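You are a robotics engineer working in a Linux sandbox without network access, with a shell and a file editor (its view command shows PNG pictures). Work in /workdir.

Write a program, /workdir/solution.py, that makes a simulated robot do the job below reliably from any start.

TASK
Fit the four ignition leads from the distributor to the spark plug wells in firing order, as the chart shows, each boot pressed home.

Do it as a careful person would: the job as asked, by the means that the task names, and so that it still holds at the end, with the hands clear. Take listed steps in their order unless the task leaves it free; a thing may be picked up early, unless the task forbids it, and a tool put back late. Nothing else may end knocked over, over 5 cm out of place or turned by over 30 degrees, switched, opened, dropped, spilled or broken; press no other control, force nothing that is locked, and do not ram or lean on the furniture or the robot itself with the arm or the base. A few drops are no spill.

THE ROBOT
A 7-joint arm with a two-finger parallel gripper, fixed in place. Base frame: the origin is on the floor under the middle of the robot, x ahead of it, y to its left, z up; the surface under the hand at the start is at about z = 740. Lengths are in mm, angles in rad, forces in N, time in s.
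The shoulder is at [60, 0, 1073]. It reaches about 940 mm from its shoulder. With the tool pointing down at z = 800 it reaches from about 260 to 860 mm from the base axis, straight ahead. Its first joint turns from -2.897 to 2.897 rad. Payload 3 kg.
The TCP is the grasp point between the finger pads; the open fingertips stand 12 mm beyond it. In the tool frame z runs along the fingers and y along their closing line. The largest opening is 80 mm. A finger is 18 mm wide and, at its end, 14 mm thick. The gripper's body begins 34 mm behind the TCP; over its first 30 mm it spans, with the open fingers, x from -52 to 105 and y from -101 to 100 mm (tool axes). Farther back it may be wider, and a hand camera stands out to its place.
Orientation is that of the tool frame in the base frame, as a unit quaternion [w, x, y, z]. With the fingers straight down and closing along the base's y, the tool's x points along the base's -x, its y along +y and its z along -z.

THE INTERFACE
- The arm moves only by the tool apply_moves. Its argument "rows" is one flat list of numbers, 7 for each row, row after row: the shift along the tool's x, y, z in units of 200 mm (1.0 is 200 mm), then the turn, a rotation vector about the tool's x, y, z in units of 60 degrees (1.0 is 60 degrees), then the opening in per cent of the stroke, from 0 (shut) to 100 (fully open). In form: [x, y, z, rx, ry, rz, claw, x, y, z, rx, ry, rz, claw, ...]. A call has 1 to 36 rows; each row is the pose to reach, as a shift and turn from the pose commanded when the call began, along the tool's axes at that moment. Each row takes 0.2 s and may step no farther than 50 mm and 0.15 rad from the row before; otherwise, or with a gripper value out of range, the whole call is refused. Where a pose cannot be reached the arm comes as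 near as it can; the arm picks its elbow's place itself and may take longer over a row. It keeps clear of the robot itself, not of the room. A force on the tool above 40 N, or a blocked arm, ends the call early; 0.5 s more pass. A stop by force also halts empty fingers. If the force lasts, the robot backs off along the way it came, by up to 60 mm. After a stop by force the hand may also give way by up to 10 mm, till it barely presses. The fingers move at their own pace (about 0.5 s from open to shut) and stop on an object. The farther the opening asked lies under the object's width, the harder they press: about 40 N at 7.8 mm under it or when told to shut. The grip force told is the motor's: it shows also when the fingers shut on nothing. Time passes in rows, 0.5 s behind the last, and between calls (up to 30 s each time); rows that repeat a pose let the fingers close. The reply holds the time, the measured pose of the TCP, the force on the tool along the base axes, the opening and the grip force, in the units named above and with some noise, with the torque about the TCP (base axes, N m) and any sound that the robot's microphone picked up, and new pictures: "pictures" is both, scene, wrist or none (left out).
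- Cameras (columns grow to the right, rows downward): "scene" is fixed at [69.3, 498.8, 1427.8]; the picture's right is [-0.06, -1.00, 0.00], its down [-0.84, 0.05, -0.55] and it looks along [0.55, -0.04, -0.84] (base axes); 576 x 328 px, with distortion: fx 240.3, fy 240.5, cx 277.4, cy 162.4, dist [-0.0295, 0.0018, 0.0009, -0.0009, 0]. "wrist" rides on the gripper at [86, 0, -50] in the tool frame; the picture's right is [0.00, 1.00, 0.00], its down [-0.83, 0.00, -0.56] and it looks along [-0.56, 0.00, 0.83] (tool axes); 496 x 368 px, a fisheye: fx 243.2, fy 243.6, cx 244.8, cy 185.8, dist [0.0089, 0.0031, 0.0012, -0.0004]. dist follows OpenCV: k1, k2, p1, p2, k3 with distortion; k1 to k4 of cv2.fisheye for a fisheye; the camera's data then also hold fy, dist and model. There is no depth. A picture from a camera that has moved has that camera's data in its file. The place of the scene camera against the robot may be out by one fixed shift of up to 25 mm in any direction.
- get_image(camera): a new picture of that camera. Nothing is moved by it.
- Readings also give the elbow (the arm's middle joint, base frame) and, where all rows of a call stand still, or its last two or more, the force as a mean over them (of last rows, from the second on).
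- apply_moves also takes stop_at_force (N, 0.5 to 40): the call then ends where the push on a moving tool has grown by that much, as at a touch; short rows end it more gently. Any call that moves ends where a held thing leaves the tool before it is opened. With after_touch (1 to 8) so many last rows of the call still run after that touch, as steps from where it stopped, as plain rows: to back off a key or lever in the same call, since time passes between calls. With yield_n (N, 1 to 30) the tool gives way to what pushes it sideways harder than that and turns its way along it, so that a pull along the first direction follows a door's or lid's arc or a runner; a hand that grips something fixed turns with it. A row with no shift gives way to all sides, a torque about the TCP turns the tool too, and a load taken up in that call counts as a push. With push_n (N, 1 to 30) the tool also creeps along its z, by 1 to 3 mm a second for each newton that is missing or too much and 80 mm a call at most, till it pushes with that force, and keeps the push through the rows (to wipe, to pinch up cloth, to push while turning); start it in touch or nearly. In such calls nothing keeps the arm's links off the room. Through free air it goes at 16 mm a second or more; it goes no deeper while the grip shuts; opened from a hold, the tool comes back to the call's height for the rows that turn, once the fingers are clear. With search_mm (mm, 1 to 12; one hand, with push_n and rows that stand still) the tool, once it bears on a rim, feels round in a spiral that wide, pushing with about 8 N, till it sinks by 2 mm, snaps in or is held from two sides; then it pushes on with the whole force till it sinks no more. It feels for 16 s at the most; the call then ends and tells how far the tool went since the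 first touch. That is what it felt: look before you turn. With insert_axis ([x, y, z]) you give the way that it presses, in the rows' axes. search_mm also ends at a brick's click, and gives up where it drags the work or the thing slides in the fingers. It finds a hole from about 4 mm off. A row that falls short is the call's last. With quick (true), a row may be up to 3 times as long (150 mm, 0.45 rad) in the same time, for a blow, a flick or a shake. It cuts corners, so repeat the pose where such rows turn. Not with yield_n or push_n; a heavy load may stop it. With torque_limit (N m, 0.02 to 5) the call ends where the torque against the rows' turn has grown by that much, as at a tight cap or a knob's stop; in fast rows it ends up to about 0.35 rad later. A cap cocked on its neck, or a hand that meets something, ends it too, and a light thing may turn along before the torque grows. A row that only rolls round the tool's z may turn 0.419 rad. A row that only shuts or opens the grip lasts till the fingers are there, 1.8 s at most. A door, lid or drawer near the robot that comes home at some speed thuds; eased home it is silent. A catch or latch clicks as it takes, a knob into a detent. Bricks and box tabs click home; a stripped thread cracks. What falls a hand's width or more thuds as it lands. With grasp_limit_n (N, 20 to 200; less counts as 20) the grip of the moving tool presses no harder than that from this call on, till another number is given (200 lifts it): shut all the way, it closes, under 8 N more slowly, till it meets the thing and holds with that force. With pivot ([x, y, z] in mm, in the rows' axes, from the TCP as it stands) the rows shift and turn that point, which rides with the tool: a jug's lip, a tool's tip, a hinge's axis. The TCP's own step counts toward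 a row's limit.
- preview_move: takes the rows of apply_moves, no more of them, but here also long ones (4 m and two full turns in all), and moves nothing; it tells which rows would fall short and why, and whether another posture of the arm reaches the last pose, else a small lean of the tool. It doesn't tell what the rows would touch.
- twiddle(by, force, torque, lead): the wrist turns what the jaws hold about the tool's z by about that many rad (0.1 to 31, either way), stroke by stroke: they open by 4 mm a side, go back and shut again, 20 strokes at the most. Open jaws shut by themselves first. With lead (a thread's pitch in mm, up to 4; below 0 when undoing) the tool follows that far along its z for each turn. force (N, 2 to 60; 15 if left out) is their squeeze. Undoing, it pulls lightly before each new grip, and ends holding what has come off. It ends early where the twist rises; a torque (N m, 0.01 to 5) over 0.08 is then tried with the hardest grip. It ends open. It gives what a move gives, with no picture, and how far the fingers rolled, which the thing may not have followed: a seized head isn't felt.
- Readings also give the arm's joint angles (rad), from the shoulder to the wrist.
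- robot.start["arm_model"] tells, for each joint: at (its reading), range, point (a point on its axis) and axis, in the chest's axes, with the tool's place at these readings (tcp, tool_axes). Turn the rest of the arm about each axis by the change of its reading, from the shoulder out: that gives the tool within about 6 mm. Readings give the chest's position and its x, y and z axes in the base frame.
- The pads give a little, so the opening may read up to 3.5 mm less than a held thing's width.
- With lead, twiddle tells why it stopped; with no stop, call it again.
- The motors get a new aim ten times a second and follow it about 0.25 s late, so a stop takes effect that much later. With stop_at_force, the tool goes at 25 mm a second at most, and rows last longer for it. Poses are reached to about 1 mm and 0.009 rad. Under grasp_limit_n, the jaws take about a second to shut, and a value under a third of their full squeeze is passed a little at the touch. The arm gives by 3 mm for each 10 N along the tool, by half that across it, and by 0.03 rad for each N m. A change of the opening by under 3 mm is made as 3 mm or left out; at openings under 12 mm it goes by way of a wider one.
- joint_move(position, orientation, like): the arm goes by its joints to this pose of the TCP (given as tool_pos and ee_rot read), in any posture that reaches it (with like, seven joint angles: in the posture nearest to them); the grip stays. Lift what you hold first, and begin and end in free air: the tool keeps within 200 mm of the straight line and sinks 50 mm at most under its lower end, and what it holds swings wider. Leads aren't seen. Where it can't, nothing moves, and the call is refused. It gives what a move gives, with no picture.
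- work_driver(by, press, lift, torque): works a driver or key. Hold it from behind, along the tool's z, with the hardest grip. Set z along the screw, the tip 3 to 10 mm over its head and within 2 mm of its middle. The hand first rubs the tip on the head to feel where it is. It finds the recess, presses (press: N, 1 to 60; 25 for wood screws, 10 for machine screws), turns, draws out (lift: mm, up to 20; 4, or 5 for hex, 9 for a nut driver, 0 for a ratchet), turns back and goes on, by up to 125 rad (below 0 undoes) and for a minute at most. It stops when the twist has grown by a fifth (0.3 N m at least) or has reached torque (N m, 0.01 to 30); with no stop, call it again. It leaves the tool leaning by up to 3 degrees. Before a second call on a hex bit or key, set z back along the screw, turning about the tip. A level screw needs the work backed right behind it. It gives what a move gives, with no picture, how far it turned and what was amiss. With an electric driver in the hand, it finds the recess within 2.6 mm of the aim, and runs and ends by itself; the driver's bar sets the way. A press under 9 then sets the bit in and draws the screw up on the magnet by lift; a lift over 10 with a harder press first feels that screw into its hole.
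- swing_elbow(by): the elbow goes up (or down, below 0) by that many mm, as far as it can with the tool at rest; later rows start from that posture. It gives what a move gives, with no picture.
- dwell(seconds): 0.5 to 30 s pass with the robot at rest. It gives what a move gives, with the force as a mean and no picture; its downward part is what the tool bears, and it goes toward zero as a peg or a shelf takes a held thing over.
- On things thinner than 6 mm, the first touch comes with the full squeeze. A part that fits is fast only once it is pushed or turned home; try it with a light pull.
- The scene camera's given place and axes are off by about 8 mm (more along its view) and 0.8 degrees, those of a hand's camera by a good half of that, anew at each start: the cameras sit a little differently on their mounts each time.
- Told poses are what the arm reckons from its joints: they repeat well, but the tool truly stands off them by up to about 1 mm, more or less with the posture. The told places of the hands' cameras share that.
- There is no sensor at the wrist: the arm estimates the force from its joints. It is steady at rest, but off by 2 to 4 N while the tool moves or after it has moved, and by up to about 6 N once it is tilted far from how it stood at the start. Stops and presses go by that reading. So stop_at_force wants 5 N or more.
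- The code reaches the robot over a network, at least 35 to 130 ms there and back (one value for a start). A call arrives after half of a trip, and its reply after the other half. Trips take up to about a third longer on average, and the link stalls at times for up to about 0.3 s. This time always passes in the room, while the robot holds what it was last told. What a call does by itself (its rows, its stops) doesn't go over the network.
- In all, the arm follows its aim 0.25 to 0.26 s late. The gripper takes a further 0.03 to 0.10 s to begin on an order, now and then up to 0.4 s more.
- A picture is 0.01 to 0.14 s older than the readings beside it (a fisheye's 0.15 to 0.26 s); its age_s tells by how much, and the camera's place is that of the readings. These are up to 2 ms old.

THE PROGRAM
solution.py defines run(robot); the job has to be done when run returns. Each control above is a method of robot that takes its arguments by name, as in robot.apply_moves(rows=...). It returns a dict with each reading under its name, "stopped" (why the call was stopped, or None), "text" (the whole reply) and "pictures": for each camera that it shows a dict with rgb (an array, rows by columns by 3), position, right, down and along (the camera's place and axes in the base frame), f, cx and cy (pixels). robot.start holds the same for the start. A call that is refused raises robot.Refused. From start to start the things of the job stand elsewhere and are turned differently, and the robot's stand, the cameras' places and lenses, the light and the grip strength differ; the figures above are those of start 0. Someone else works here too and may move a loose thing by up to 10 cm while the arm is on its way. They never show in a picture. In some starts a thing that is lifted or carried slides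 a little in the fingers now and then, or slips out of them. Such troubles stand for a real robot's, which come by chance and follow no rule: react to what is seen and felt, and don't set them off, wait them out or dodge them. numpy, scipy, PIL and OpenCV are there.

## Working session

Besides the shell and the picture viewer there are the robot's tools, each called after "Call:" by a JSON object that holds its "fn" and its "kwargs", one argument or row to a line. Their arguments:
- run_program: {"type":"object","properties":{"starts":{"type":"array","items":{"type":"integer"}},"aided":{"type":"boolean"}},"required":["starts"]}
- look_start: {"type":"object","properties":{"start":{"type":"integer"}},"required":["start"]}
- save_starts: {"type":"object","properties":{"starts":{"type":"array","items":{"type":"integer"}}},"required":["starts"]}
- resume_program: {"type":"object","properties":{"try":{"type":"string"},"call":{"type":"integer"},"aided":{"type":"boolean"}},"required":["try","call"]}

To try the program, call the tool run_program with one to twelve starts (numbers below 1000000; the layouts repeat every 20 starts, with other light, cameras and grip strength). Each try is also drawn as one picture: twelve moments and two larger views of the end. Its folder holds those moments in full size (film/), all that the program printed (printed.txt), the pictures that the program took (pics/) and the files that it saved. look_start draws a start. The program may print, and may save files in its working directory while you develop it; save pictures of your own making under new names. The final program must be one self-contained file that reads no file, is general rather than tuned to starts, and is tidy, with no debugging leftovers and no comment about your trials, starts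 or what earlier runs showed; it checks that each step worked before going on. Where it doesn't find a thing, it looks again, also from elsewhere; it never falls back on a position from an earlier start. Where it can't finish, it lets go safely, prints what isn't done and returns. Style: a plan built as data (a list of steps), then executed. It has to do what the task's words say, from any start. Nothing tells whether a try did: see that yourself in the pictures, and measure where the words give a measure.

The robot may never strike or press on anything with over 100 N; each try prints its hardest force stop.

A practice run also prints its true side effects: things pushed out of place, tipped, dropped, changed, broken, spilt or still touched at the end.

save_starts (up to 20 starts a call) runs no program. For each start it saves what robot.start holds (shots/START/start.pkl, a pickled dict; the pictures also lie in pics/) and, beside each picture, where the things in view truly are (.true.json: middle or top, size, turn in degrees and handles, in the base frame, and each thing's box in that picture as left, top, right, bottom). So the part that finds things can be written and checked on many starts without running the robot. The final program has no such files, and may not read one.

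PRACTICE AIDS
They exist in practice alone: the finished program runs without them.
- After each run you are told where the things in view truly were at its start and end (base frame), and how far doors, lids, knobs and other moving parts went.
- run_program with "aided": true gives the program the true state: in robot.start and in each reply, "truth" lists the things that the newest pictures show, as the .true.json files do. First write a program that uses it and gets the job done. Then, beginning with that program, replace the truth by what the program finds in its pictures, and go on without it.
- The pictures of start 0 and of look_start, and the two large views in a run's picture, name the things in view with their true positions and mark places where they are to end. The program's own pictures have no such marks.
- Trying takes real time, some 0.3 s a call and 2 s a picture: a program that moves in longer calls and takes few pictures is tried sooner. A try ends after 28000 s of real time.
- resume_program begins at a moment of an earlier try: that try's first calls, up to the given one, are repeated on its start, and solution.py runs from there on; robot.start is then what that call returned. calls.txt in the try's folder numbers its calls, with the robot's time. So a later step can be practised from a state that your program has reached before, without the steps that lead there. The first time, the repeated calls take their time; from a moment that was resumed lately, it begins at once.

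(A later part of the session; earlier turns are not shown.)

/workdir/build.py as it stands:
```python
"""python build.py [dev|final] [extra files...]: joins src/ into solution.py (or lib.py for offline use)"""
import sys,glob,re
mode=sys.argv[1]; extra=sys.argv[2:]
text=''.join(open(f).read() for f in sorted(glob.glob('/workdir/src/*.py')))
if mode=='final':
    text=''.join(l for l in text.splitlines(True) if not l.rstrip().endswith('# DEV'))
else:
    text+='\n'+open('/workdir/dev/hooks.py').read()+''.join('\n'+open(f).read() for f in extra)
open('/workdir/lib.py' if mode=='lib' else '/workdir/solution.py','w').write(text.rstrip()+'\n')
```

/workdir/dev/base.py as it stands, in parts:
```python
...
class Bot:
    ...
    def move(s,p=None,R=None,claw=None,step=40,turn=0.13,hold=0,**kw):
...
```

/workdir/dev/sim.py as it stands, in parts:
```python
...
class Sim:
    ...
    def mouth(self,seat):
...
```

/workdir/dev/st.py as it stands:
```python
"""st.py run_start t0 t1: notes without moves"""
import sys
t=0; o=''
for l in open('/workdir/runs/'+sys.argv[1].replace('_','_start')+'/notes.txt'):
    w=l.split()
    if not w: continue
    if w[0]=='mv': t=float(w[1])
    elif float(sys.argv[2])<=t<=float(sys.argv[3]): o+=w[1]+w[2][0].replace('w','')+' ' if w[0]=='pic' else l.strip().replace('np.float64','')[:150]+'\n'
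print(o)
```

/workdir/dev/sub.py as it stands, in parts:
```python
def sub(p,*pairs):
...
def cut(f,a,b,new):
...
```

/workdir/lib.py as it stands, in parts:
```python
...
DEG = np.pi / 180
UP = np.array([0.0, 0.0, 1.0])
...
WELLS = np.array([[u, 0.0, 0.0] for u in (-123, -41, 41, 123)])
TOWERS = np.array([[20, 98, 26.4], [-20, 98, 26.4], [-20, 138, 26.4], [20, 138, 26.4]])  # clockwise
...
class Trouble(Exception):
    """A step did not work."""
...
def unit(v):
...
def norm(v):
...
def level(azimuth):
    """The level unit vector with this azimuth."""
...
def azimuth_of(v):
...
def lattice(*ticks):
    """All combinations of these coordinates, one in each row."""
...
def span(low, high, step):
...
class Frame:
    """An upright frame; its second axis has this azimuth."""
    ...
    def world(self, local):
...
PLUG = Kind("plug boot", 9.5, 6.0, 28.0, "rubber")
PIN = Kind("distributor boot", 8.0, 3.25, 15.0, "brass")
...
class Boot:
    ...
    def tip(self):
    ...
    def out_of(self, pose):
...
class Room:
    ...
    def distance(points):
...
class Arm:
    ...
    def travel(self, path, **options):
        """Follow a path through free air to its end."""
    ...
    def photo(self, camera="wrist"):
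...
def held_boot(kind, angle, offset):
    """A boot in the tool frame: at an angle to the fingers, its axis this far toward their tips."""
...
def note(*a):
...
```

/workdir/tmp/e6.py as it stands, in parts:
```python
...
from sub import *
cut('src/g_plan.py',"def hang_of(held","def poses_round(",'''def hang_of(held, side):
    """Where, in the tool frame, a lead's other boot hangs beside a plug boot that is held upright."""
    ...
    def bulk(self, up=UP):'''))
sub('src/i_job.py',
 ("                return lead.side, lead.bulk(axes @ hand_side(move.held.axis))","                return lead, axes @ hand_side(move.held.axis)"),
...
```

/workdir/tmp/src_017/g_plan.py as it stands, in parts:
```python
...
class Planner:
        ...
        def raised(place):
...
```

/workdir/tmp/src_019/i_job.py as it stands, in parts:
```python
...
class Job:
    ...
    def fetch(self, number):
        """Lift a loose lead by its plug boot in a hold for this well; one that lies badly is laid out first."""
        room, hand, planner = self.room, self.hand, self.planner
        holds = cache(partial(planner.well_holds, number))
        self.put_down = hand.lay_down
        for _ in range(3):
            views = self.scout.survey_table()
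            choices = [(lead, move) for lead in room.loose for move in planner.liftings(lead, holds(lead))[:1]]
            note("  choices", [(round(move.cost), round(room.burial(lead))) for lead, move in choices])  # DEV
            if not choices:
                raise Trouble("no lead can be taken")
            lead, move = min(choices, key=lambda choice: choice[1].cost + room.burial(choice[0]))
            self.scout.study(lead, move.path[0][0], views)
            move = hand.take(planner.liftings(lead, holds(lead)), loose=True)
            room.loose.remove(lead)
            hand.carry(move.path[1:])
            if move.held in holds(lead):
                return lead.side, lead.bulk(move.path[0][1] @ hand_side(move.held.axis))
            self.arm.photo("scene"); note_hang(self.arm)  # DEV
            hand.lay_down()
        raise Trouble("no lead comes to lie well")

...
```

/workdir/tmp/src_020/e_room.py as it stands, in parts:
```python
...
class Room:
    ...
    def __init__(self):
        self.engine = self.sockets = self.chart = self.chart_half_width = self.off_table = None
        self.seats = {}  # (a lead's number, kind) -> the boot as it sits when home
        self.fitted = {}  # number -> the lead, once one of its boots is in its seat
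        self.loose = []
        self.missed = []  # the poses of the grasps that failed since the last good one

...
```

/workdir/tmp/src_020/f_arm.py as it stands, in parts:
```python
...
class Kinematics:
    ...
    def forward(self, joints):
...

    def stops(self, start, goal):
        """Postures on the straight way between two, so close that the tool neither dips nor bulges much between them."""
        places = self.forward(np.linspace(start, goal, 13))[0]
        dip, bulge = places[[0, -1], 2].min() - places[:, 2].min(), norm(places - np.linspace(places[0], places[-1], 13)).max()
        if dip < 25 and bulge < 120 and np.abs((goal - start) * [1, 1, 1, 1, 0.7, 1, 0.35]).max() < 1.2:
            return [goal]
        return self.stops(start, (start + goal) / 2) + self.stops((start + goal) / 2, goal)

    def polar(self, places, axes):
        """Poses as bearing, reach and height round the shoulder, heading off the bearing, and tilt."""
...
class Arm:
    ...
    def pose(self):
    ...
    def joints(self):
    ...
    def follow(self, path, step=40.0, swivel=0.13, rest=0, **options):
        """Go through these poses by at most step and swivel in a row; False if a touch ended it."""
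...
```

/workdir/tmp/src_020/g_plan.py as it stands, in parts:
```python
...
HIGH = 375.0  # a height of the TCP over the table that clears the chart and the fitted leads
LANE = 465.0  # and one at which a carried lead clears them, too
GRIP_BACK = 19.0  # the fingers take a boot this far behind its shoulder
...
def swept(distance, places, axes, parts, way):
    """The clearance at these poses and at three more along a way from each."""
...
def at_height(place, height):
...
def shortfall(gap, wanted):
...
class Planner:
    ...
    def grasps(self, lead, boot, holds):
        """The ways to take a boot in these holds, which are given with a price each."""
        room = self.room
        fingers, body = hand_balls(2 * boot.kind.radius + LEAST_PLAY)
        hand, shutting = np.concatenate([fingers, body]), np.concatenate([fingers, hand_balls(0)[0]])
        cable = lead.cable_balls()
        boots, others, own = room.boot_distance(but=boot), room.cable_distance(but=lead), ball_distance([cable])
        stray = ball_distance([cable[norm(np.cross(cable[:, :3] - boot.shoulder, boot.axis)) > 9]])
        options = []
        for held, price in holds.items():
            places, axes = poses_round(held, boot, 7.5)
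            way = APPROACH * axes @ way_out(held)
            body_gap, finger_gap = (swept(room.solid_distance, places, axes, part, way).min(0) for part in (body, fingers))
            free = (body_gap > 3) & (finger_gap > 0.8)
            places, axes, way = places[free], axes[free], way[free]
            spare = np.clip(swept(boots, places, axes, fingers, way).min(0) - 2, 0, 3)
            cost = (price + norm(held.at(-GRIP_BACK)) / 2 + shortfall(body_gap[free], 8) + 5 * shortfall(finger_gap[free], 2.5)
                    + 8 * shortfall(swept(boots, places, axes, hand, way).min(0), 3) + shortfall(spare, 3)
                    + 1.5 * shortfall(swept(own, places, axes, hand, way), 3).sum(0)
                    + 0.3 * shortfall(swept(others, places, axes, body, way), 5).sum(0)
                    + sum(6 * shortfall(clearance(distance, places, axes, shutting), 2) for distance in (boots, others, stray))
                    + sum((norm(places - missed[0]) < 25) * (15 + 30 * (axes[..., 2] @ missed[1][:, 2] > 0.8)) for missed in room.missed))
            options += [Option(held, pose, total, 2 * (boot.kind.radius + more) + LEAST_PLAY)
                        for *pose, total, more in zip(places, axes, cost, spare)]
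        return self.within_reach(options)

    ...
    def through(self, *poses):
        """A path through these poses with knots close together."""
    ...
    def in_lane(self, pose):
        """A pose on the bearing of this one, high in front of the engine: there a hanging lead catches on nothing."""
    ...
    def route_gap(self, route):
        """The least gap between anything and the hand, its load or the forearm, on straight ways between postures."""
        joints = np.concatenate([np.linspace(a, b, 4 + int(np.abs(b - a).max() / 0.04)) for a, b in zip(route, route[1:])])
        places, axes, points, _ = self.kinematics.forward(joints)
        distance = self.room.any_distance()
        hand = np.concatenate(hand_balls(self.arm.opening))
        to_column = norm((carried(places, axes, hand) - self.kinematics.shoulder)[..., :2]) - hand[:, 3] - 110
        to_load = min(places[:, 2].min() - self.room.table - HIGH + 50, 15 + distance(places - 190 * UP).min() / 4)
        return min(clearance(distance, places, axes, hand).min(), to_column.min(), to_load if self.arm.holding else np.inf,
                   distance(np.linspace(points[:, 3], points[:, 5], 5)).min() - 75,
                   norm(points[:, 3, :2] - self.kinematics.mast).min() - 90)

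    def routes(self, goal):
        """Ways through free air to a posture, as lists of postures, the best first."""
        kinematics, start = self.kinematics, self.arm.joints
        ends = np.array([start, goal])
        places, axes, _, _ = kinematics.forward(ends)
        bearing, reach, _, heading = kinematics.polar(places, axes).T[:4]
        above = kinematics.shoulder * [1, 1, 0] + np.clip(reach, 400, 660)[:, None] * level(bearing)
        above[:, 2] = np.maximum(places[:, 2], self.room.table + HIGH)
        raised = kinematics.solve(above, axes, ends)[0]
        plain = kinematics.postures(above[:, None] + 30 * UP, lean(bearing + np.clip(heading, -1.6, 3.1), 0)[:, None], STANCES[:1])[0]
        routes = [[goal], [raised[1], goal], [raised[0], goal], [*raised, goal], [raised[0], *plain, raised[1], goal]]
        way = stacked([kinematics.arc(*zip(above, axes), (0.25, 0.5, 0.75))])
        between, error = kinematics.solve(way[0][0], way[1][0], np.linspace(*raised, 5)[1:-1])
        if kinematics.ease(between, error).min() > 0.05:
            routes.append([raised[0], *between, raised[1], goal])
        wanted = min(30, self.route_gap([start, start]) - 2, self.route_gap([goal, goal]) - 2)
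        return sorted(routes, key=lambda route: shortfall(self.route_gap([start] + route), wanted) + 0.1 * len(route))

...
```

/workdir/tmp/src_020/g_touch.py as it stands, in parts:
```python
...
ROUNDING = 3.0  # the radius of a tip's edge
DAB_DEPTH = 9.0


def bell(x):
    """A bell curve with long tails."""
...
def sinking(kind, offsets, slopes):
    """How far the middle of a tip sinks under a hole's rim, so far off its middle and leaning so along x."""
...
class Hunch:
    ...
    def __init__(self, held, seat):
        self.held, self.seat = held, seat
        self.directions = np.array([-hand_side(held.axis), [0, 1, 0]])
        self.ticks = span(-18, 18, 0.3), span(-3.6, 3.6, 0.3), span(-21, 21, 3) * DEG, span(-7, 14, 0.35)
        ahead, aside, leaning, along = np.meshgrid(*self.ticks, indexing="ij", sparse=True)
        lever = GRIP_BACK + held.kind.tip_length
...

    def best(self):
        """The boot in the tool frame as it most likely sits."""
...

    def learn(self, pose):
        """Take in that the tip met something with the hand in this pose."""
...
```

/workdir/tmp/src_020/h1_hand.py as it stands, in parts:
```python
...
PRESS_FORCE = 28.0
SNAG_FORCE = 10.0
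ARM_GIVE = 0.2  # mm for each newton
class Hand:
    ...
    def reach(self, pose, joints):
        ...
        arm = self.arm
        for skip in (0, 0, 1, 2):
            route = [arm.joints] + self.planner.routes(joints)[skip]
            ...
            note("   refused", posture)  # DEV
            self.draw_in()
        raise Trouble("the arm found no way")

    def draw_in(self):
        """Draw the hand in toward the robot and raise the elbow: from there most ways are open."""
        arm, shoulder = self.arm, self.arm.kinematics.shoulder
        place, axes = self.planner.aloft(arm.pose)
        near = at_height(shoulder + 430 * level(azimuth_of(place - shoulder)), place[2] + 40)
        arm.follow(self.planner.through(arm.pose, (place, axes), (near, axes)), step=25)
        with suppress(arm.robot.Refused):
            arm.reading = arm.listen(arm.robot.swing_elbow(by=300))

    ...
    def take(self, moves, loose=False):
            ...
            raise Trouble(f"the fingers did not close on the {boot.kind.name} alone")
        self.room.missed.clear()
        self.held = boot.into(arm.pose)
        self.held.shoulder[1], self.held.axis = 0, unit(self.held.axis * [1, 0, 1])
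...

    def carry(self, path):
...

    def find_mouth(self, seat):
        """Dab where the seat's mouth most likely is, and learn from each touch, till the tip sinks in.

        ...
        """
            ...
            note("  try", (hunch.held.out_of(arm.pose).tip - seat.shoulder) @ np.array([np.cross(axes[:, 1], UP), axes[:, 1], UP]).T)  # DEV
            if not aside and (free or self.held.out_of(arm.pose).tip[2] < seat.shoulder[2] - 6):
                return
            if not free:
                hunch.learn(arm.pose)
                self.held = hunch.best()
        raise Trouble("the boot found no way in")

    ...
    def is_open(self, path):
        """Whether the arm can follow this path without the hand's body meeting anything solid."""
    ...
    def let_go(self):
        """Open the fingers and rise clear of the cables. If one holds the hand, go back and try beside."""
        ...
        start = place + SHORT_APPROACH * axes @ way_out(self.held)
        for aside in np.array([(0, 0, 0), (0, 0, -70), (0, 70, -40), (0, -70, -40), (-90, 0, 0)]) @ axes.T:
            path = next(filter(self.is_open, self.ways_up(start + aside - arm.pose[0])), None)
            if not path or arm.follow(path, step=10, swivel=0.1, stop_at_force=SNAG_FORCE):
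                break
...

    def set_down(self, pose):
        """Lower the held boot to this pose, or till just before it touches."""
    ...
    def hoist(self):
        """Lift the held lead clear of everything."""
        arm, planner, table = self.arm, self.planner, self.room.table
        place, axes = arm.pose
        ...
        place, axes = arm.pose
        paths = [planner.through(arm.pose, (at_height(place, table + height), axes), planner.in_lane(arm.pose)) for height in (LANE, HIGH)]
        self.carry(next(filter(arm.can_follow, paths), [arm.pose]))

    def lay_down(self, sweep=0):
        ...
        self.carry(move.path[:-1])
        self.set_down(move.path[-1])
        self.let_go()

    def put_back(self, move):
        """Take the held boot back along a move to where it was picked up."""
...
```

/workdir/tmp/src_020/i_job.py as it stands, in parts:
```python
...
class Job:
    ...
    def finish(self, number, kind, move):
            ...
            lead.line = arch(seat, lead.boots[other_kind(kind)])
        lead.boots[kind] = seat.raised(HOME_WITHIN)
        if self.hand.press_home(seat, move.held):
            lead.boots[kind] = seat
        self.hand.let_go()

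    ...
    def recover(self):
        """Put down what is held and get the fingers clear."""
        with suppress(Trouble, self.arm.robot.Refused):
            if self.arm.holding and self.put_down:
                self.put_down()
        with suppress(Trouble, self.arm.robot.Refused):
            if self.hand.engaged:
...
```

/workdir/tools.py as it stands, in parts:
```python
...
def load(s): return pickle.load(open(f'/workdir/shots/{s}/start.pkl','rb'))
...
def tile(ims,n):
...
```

View /workdir/tmp/v.png

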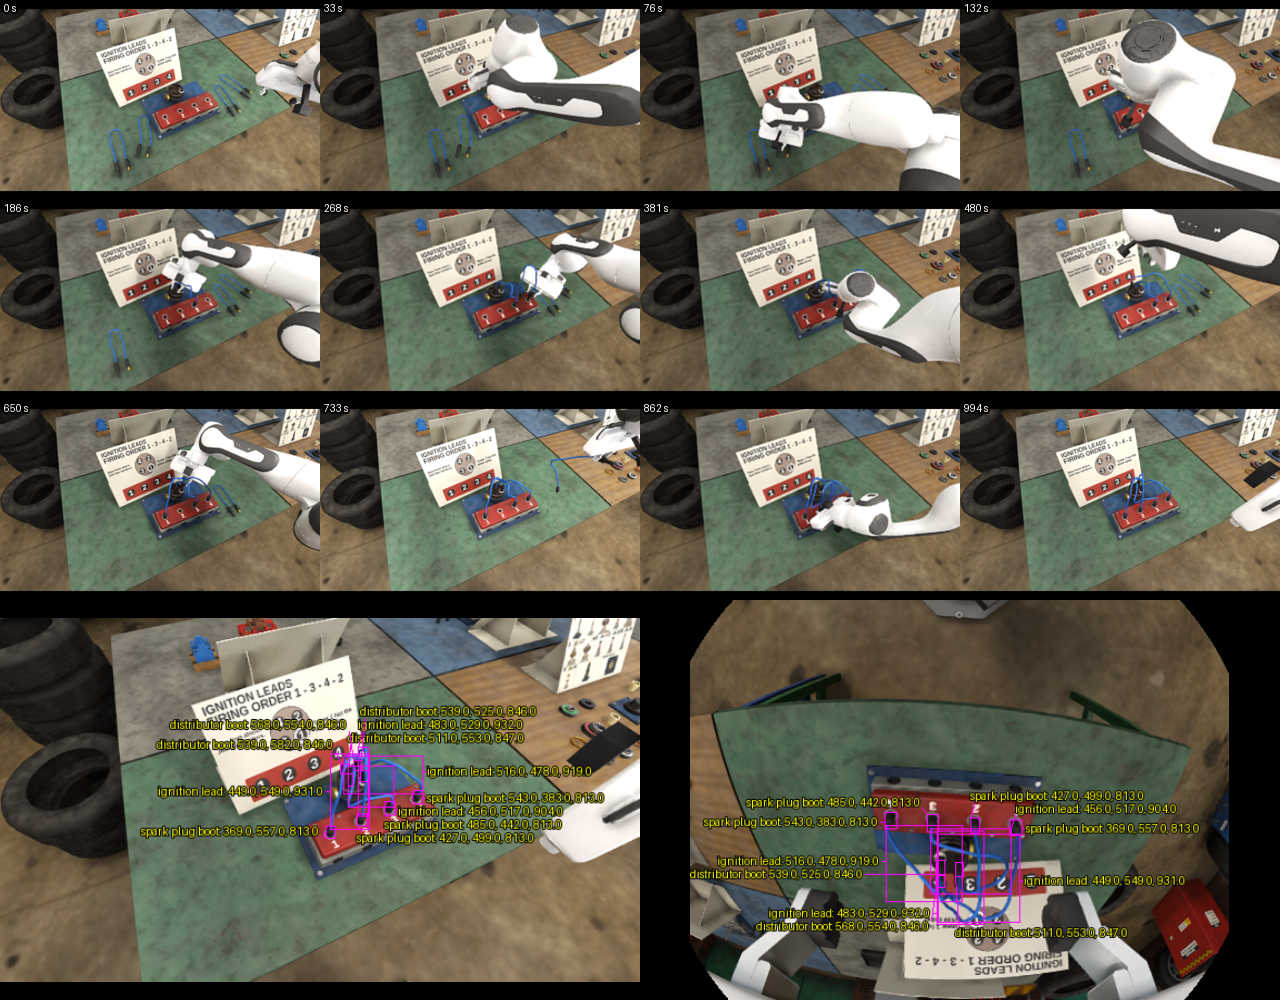

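```bash
cd /workdir && cat > tmp/e1.py <<'E'
import sys; sys.path.insert(0,'/workdir/dev')
from sub import *
sub('src/g_plan.py',
("LANE = 465.0  # and one at which a carried lead clears them, too","LANE = 560.0  # and one at which a carried lead clears them, too"),
("                    + 0.3 * shortfall(swept(others, places, axes, body, way), 5).sum(0)\n",
 "                    + 0.35 * shortfall(swept(others, places + way / 3, axes, body, 120 * UP), 5).sum(0)\n"),
("""        to_load = min(places[:, 2].min() - self.room.table - HIGH + 50, 15 + distance(places - 190 * UP).min() / 4)
""","""        to_load = min(places[:, 2].min() - self.room.table - LANE + 130, 15 + distance(places - 250 * UP).min() / 4)
"""),
("""        routes = [[goal], [raised[1], goal], [raised[0], goal], [*raised, goal], [raised[0], *plain, raised[1], goal]]
""","""        routes = [[goal], [raised[1], goal], [raised[0], goal], [*raised, goal], [raised[0], *plain, raised[1], goal],
                  [raised[0], *kinematics.upright(ends), raised[1], goal]]
"""),
)
sub('src/f_arm.py',
('''    def stops(self, start, goal):''','''    def upright(self, joints):
        """The postures near these with the upper arm upright and the hand high: between them the way is always open."""
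        bearing, _, _, heading = self.polar(*self.forward(joints)[:2]).T[:4]
        postures = np.tile([0, 0.02, 0, 1.45, 0, 1.67, 0], (len(joints), 1))
        postures[:, 0], postures[:, 2], postures[:, 6] = joints[:, 0], bearing - joints[:, 0], -heading
        return np.clip(postures, self.low + 0.1, self.high - 0.1)

    def stops(self, start, goal):'''))
sub('src/h1_hand.py',
("for skip in (0, 0, 1, 2):","for skip in (0, 1, 0, 2):"),
("""        near = at_height(shoulder + 430 * level(azimuth_of(place - shoulder)), place[2] + 40)
        arm.follow(self.planner.through(arm.pose, (place, axes), (near, axes)), step=25)
""","""        height = self.room.table + (LANE if arm.holding else HIGH + 40)
        near = at_height(shoulder + 470 * level(azimuth_of(place - shoulder)), height)
        arm.follow(self.planner.through(arm.pose, (at_height(place, max(place[2], arm.pose[0][2])), axes), (near, axes)), step=25)
"""),
("""        paths = [planner.through(arm.pose, (at_height(place, table + height), axes), planner.in_lane(arm.pose)) for height in (LANE, HIGH)]
        self.carry(next(filter(arm.can_follow, paths), [arm.pose]))
""","""        near = place - shortfall(560, norm((place - shoulder)[:2])) * level(azimuth_of(place - shoulder))
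        paths = [planner.through(arm.pose, (at_height(near, table + height), axes)) for height in (LANE, LANE - 90)]
        self.carry(next(filter(arm.can_follow, paths), [arm.pose]))
"""),
("arm, planner, table = self.arm, self.planner, self.room.table","arm, planner, table, shoulder = self.arm, self.planner, self.room.table, self.arm.kinematics.shoulder"),
("""            if not aside and (free or self.held.out_of(arm.pose).tip[2] < seat.shoulder[2] - 6):
                return
            if not free:
                hunch.learn(arm.pose)
                self.held = hunch.best()
""","""            depth = seat.shoulder[2] - self.held.out_of(arm.pose).tip[2]
            if not aside and depth > ROUNDING + (0.6 if count > 2 else 3) and self.feels_wall():
                return
            hunch.learn(arm.pose, touched=not free)
            self.held = hunch.best()
"""),
('''    def find_mouth(self, seat):''','''    def feels_wall(self):
        """Whether the held boot's tip meets something when it is moved aside, as it does in a seat's mouth."""
        place, axes = self.arm.pose
        free = self.arm.follow([(place + 6 * axes[:, 1], axes)], step=0.8, stop_at_force=7)
        note("  wall", not free, (self.arm.pose[0] - place) @ axes, self.arm.force @ axes)  # DEV
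        self.arm.follow([(place, axes)], step=2)
        return not free

    def find_mouth(self, seat):'''),
("""        for aside in np.array([(0, 0, 0), (0, 0, -70), (0, 70, -40), (0, -70, -40), (-90, 0, 0)]) @ axes.T:
""","""        asides = np.array([(0, 0, 0), (0, 0, -70), (0, 120, -12), (0, -120, -12), (-90, 0, 0)]) @ axes.T
        for force, aside in product(SNAG_FORCES, asides):
"""),
("stop_at_force=SNAG_FORCE)","stop_at_force=force)"),
("SNAG_FORCE = 10.0","SNAG_FORCES = (10.0, 25.0)"),
)
cut('src/g_touch.py','    def learn(self, pose):',None,'''    def learn(self, pose, touched):
        """Take in that, with the hand in this pose, the tip met something or hung in the air outside the mouth."""
        boot, directions = self.held.out_of(pose), self.directions @ pose[1].T
        flat = unit(directions * [1, 1, 0])
        cases = lattice(*self.ticks[:3])
        tips = boot.tip + cases[:, :2] @ directions - self.seat.shoulder
        heights, off_rim = tips[:, 2:] - self.ticks[3], norm(tips[:, :2])[:, None] > RIM_RADII[boot.kind]
        sunk = sinking(boot.kind, tips @ flat.T, np.tan(cases[:, 2] - np.arcsin(boot.axis @ flat[0])))[:, None]
        spread = 0.2 + 0.15 * np.maximum(sunk, 0) + 2 * off_rim
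        chances = bell((heights + sunk) / spread) / spread if touched else off_rim | (heights > -1)
        self.odds *= (chances + 0.002).reshape(self.odds.shape)
        self.odds /= self.odds.sum()
''')
sub('src/g_touch.py',("DAB_DEPTH = 9.0\n","DAB_DEPTH = 9.0\nRIM_RADII = {PLUG: np.inf, PIN: 10.5}  # beyond which a tip slides off what lies round the mouth\n"),
("span(-7, 14, 0.35)","span(-9.8, 18.2, 0.35)"))
E
python tmp/e1.py && python build.py lib && python -c "import lib" && sed -n 1,60p dev/x_press.py | head -30; python - <<'E'
import pickle,numpy as np
s=pickle.load(open('/workdir/shots/0/start.pkl','rb')); print(s['arm_model']['range'])
E
```

```text
def press_home(self, seat, hold):
    arm=self.arm; p0,axes=arm.pose
    home,axes=aligned(axes,self.held,seat)
    ahead=unit(axes[:,2]*[1,1,0]); left=np.cross(UP,ahead); B=np.array([ahead,left,UP]).T
    def truth():
        arm.photo(); T=[t for t in LOG[-1] if 'spark' in t['name']]
        t=min(T,key=lambda t:norm(arm.pose[0]-t['centre'])); return (t['centre']-seat.shoulder-3*UP)@B,t['tilt']
    for a,b in ((0,0),(3,0),(-3,0),(0,2),(6,1),(-6,-2)):
        ax=unit(-UP+a*DEG*ahead+b*DEG*left)
        def at(depth,ax=ax): return aligned(axes,self.held,Boot(seat.kind,seat.shoulder+(depth-28)*ax,ax))
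        arm.follow([at(5)],step=2,stop_at_force=35)
        ok=arm.follow([at(38)],step=2,stop_at_force=14)
        snaps=arm.snaps; out=[round(self.held.out_of(arm.pose).shoulder[2]-seat.shoulder[2],1)]
        for amp in (0,1.5,3,4.5,6,7.5):
            if arm.snaps>snaps: break
            place,A=arm.pose; ph=span(0,360,30)[:,None]*DEG
            rv=amp*DEG*(np.cos(ph)*left+0.5*np.sin(ph)*ahead); rv=np.vstack([rv[:1]/2,rv,rv[:1]/2,0*rv[:1]])
            c=seat.shoulder-7*UP
            ok=arm.follow([(c+R@(place-c),R@A) for R in turn(rv)],push_n=27,insert_axis=(-A[2]).tolist())
            if amp==0 and a==0==b: note('X',arm.reading['text'][-500:].replace('\n','|'))
            out.append(f"{self.held.out_of(arm.pose).shoulder[2]-seat.shoulder[2]:.1f}/{arm.force[2]:.0f}{'' if ok else '!'}")
        note('X',(a,b),*out,arm.snaps-snaps,*truth())
        arm.set_jaws(24); arm.follow([arm.pose]); arm.follow([(home+0.01*UP,axes)],step=2); arm.follow([(home,axes)],step=2); arm.set_jaws(0)
        arm.follow([at(5,-UP)],step=2,stop_at_force=35)
        note('X   out',arm.pose[0]-at(5,-UP)[0],*truth())
    raise SystemExit
Hand.press_home=press_home
_run=run
def run(robot):
    try: _run(robot)
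[[-2.86234, 2.86234], [-1.72788, 1.72788], [-2.86234, 2.86234], [0.10472, 3.03687], [-2.86234, 2.86234], [-0.57596, 3.12414], [-3.64774, 2.07694]]
```

```bash
cd /workdir && cat > tmp/e2.py <<'E'
import sys; sys.path.insert(0,'/workdir/dev')
from sub import *
sub('src/h1_hand.py',
('''            self.draw_in()
        raise Trouble("the arm found no way")
''','''            self.draw_in()
        path = self.planner.through(arm.pose, (at_height(pose[0], max(pose[0][2], arm.pose[0][2])), pose[1]), pose)
        if not self.is_open(path):
            raise Trouble("the arm found no way")
        arm.travel(path, step=20)
'''))
sub('src/i_job.py',
('''        with suppress(Trouble, self.arm.robot.Refused):
            if self.arm.holding and self.put_down:
                self.put_down()
''','''        for _ in range(3):
            with suppress(Trouble, self.arm.robot.Refused):
                if self.arm.holding and self.put_down:
                    self.put_down()
                break
'''))
E
python tmp/e2.py
cat > dev/x_res.py <<'E'
def restored(robot, state, n_fitted):
    robot.start["pictures"]=robot.get_image(camera="scene")["pictures"]
    job=Job(robot); room=job.room
    room.place(Frame(np.array(state['engine'][0]),state['engine'][1]),Frame(np.array(state['chart'][0]),state['chart'][1]))
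    room.sockets=room.engine.world(np.concatenate([WELLS,TOWERS]))
    return job
def run(robot):
    job=restored(robot,STATE,2)
    job.arm.opening=0
    job.hand.held=held_boot(PIN,50*DEG,7.3)
    job.hand.let_go()
    job.arm.photo('scene')
E
python - <<'E'
import pickle
s=pickle.load(open('/workdir/runs/020_start44/state.pkl','rb'))
open('/workdir/tmp/st.py','w').write('STATE='+repr({k:(list(map(float,s[k][0])),float(s[k][1])) for k in('engine','chart')})+'\n')
E
python build.py dev tmp/st.py dev/x_res.py; sed -n 160,170p runs/020_start44/calls.txt
```

```text
160 354.4 s apply_moves
161 356.8 s apply_moves
162 356.9 s get_image
163 358.3 s apply_moves
164 361.2 s apply_moves
165 361.3 s get_image
166 361.4 s get_image
167 363.5 s apply_moves
168 365.1 s apply_moves
169 366.3 s apply_moves
170 366.4 s preview_move
```

Call:
{"fn": "resume_program", "kwargs": {
  "try": "020_start44",
  "call": 168,
  "aided": true
}}

```text
start 44: the program ran to its end; ended at 396 s after 15 calls; force stops 1, the hardest at 61 N; side effects: none; picture: runs/023_start44/film.png
truly, at the start (base frame, mm): ignition lead middle [185.0, 728.0, 744.0]; spark plug boot middle [86.0, 668.0, 749.0], turned -48.0 degrees; distributor boot middle [122.0, 639.0, 748.0], turned -48.0 degrees; ignition lead middle [300.0, 634.0, 744.0]; spark plug boot middle [192.0, 620.0, 749.0], turned -82.0 degrees; distributor boot middle [205.0, 575.0, 748.0], turned -82.0 degrees; ignition lead middle [665.0, 289.0, 744.0]; spark plug boot middle [563.0, 236.0, 749.0], turned -51.0 degrees; distributor boot middle [597.0, 204.0, 748.0], turned -51.0 degrees; ignition lead middle [784.0, 253.0, 744.0]; spark plug boot middle [708.0, 166.0, 749.0], turned -30.0 degrees; distributor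 boot middle [751.0, 149.0, 748.0], turned -30.0 degrees
truly, at the end (base frame, mm): ignition lead middle [550.0, 398.0, 931.0]; spark plug boot middle [543.0, 383.0, 813.0], turned 67.0 degrees; distributor boot middle [538.0, 423.0, 834.0], turned 67.0 degrees; ignition lead middle [469.0, 502.0, 927.0]; spark plug boot middle [485.0, 442.0, 813.0], turned -22.0 degrees; distributor boot middle [511.0, 553.0, 847.0], turned -10.0 degrees; ignition lead middle [665.0, 289.0, 744.0]; spark plug boot middle [563.0, 236.0, 749.0], turned -51.0 degrees; distributor boot middle [597.0, 204.0, 748.0], turned -51.0 degrees; ignition lead middle [784.0, 253.0, 744.0]; spark plug boot middle [708.0, 166.0, 749.0], turned -30.0 degrees; distributor boot middle [751.0, 149.0, 748.0], turned -30.0 degrees
```

```bash
cd /workdir && sed 's/ q \[.*\]//' runs/023_start44/notes.txt | cut -c1-130
```

```text
   mv 366.40 [534.7 422.3 844.5] err [-0.1  0.   0. ] F [0.1 0.6 0.1] w 24.40  
   mv 370.10 [ 509.4  422.8 1114.1] err [   0.7   -0.6 -218.7] F [ 1.1  3.  -4.3] w 24.40 stopped in row 10: the force on the tool
  NB snag [ 1.1  3.  -4.3]
   mv 371.00 [509.4 422.8 889.2] err [-0.1   0.34  0.18] F [ 2.8  2.  -4.1] w 24.40  
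   mv 372.40 [ 472.4  424.4 1114.1] err [  30.3   -3.6 -222.2] F [ 3.3  1.1 -3.9] w 24.40 stopped in row 3: the force on the tool 
  NB snag [ 3.3  1.1 -3.9]
   mv 373.30 [509.4 422.8 889.2] err [-0.    0.34  0.78] F [ 2.5  0.9 -2.5] w 24.40  
   mv 377.30 [ 475.9  510.  1114.1] err [  31.5  -19.6 -239.4] F [ 2.2 -1.2 -2.9] w 24.40 stopped in row 9: the force on the tool 
  NB snag [ 2.2 -1.2 -2.9]
   mv 380.60 [509.4 422.8 889.2] err [-0.2   0.74 -0.22] F [ 2.7  3.5 -5.6] w 24.40  
   mv 393.80 [ 503.7  303.1 1114.1] err [ -0.7  -3.9 -45.3] F [0.8 1.2 0.3] w 24.40  
   mv 396.20 [ 503.7  303.1 1114.1] err [ 0.15  0.2  -0.15] F [-0.7  0.6 -0.3] w 24.40  
   pic 0 scene 
```

```bash
cd /workdir && cat > tmp/e3.py <<'E'
import sys; sys.path.insert(0,'/workdir/dev')
from sub import *
sub('src/h1_hand.py',("        self.room.missed.clear()\n",""),
("""        self.set_down(move.path[-1])
        self.let_go()
""","""        self.set_down(move.path[-1])
        self.room.missed.clear()
        self.let_go()
"""))
sub('src/i_job.py',("""            lead.boots[kind] = seat
        self.hand.let_go()""","""            lead.boots[kind] = seat
            self.room.missed.clear()
        self.hand.let_go()"""))
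sub('src/e_room.py',("# the poses of the grasps that failed since the last good one","# the poses of the latest grasps that came to nothing"))
E
python tmp/e3.py; python build.py lib; cd dev; (timeout 560 python sim.py A 3 9 17 19 11 12 2>&1 | tail -40 | cut -c1-250)
```

```text
3 OK |1P c39a90 c13a90 c4a45 c12a45 |1D c8a50 |2P c28a-70 c23a-70 |2D c14a40 |3P c39a90 c11a90 c39a90 c9a90 c6a45 c8a45 |3D c55a40 F14@450 F32@451 F15@461 |4P c39a90 c5a90 c7a45 c15a45 |4D c59a-60 (161s)
17 OK |1P c6a40 c10a40 |1D c2a50 |2P c4a40 c6a40 |2D c9a50 |3P c6a45 c3a45 |3D c23a50 |4P c15a-70 c14a-70 |4D c13a60 (103s)
9 FAIL |1P c39a90 c19a90 c11a45 c13a45 |1D c2a50 |2P c39a90 c4a90 c4a45 c6a45 |2D c5a50 |3P c33a40 F54@354 !fingers did not close on p |3P c39a90 c22a90 c4a40 c3a40 |3D c13a50 |4P c39a90 c2a90 c39a90 c1a90 c4a40 c12a40 |4D c55a40 F6@745 F7@747 F41@74
19 OK |1P c29a-70 c35a-70 |1D c7a50 |2P c21a-70 c15a-70 |2D c3a50 |3P c85a90 c18a90 c36a90 c18a90 c12a-70 c5a-70 |3D c29a50 |4P c39a90 c4a90 c40a90 c2a90 c12a-70 c25a-70 |4D c34a-75 (158s)
11 OK |1P c4a45 c12a45 |1D c13a60 |2P c47a-140 c25a-140 c4a40 c13a40 |2D c38a50 F6@243 |3P c50a-90 c22a-90 c13a-70 c5a-70 |3D c38a50 |4P c50a90 c4a90 c6a40 c17a40 |4D c24a40 (152s)
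```

```bash
cd /workdir && python build.py dev; ls dev/*A* tmp/*A* 2>/dev/null | head; tail -25 dev/sim.py | cut -c1-200
```

```text
def play(n,tag='a',attempts=6):
    s=Sim(n); out=[]; lib.note=lambda *a:out.append(' '.join(fmt(x) for x in a)); lib.print=lambda *a:lib.note('PRINT',*a); lib.ATTEMPTS=attempts; t=time.time()
    try: lib.run(s)
    except Exception:
        import traceback; out.append('PRINT '+traceback.format_exc()[-600:].replace('\n','|'))
    os.makedirs('/workdir/sims',exist_ok=True); open(f'/workdir/sims/{tag}{n}.txt','w').write('\n'.join(out)+'\n')
    pickle.dump((s.E.origin,s.E.azimuth,s.statics(),[(a,b,c,[({k.name:(x.shoulder,x.axis) for k,x in B.items()},l) for B,l in L],F,T) for a,b,c,L,F,T in s.frames]),open(f'/workdir/sims/{tag}{n}.pkl','
    return brief(n,out)+f' ({time.time()-t:.0f}s)'
def brief(n,lines):
    o=[]
    for l in lines:
        w=l.replace('[',' ').replace(']',' ').split()
        if not w: continue
        if w[0]=='STEP' and w[1]=='seat': o.append('|'+str(['first','second','third','fourth'].index(w[3])+1)+w[5][0].upper())
        elif w[0]=='move': o.append(f'c{float(w[2]):.0f}a{w[4]}')
        elif w[0]=='TROUBLE': o.append('!'+' '.join(w[1:]).replace('the ','')[:26])
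        elif w[0]=='NB': o.append(''.join(w[1:]))
        elif w[0]=='mv' and int(w[6])>5: o.append(f'F{w[6]}@{float(w[1]):.0f}')
    return f"{n} {'OK' if 'All four' in lines[-1] else 'FAIL'} "+' '.join(o)+(lines[-1] if 'Error' in lines[-1] else '')
patch(lib)
if __name__=='__main__':
    from multiprocessing import Pool
    known(); ns=[n for a in sys.argv[2:] for n in(range(*map(int,a.split(':'))) if ':' in a else [int(a)])]
    with Pool(2) as p:
        for r in p.imap_unordered(partial(play,tag=sys.argv[1]),ns): print(r,flush=True)
```

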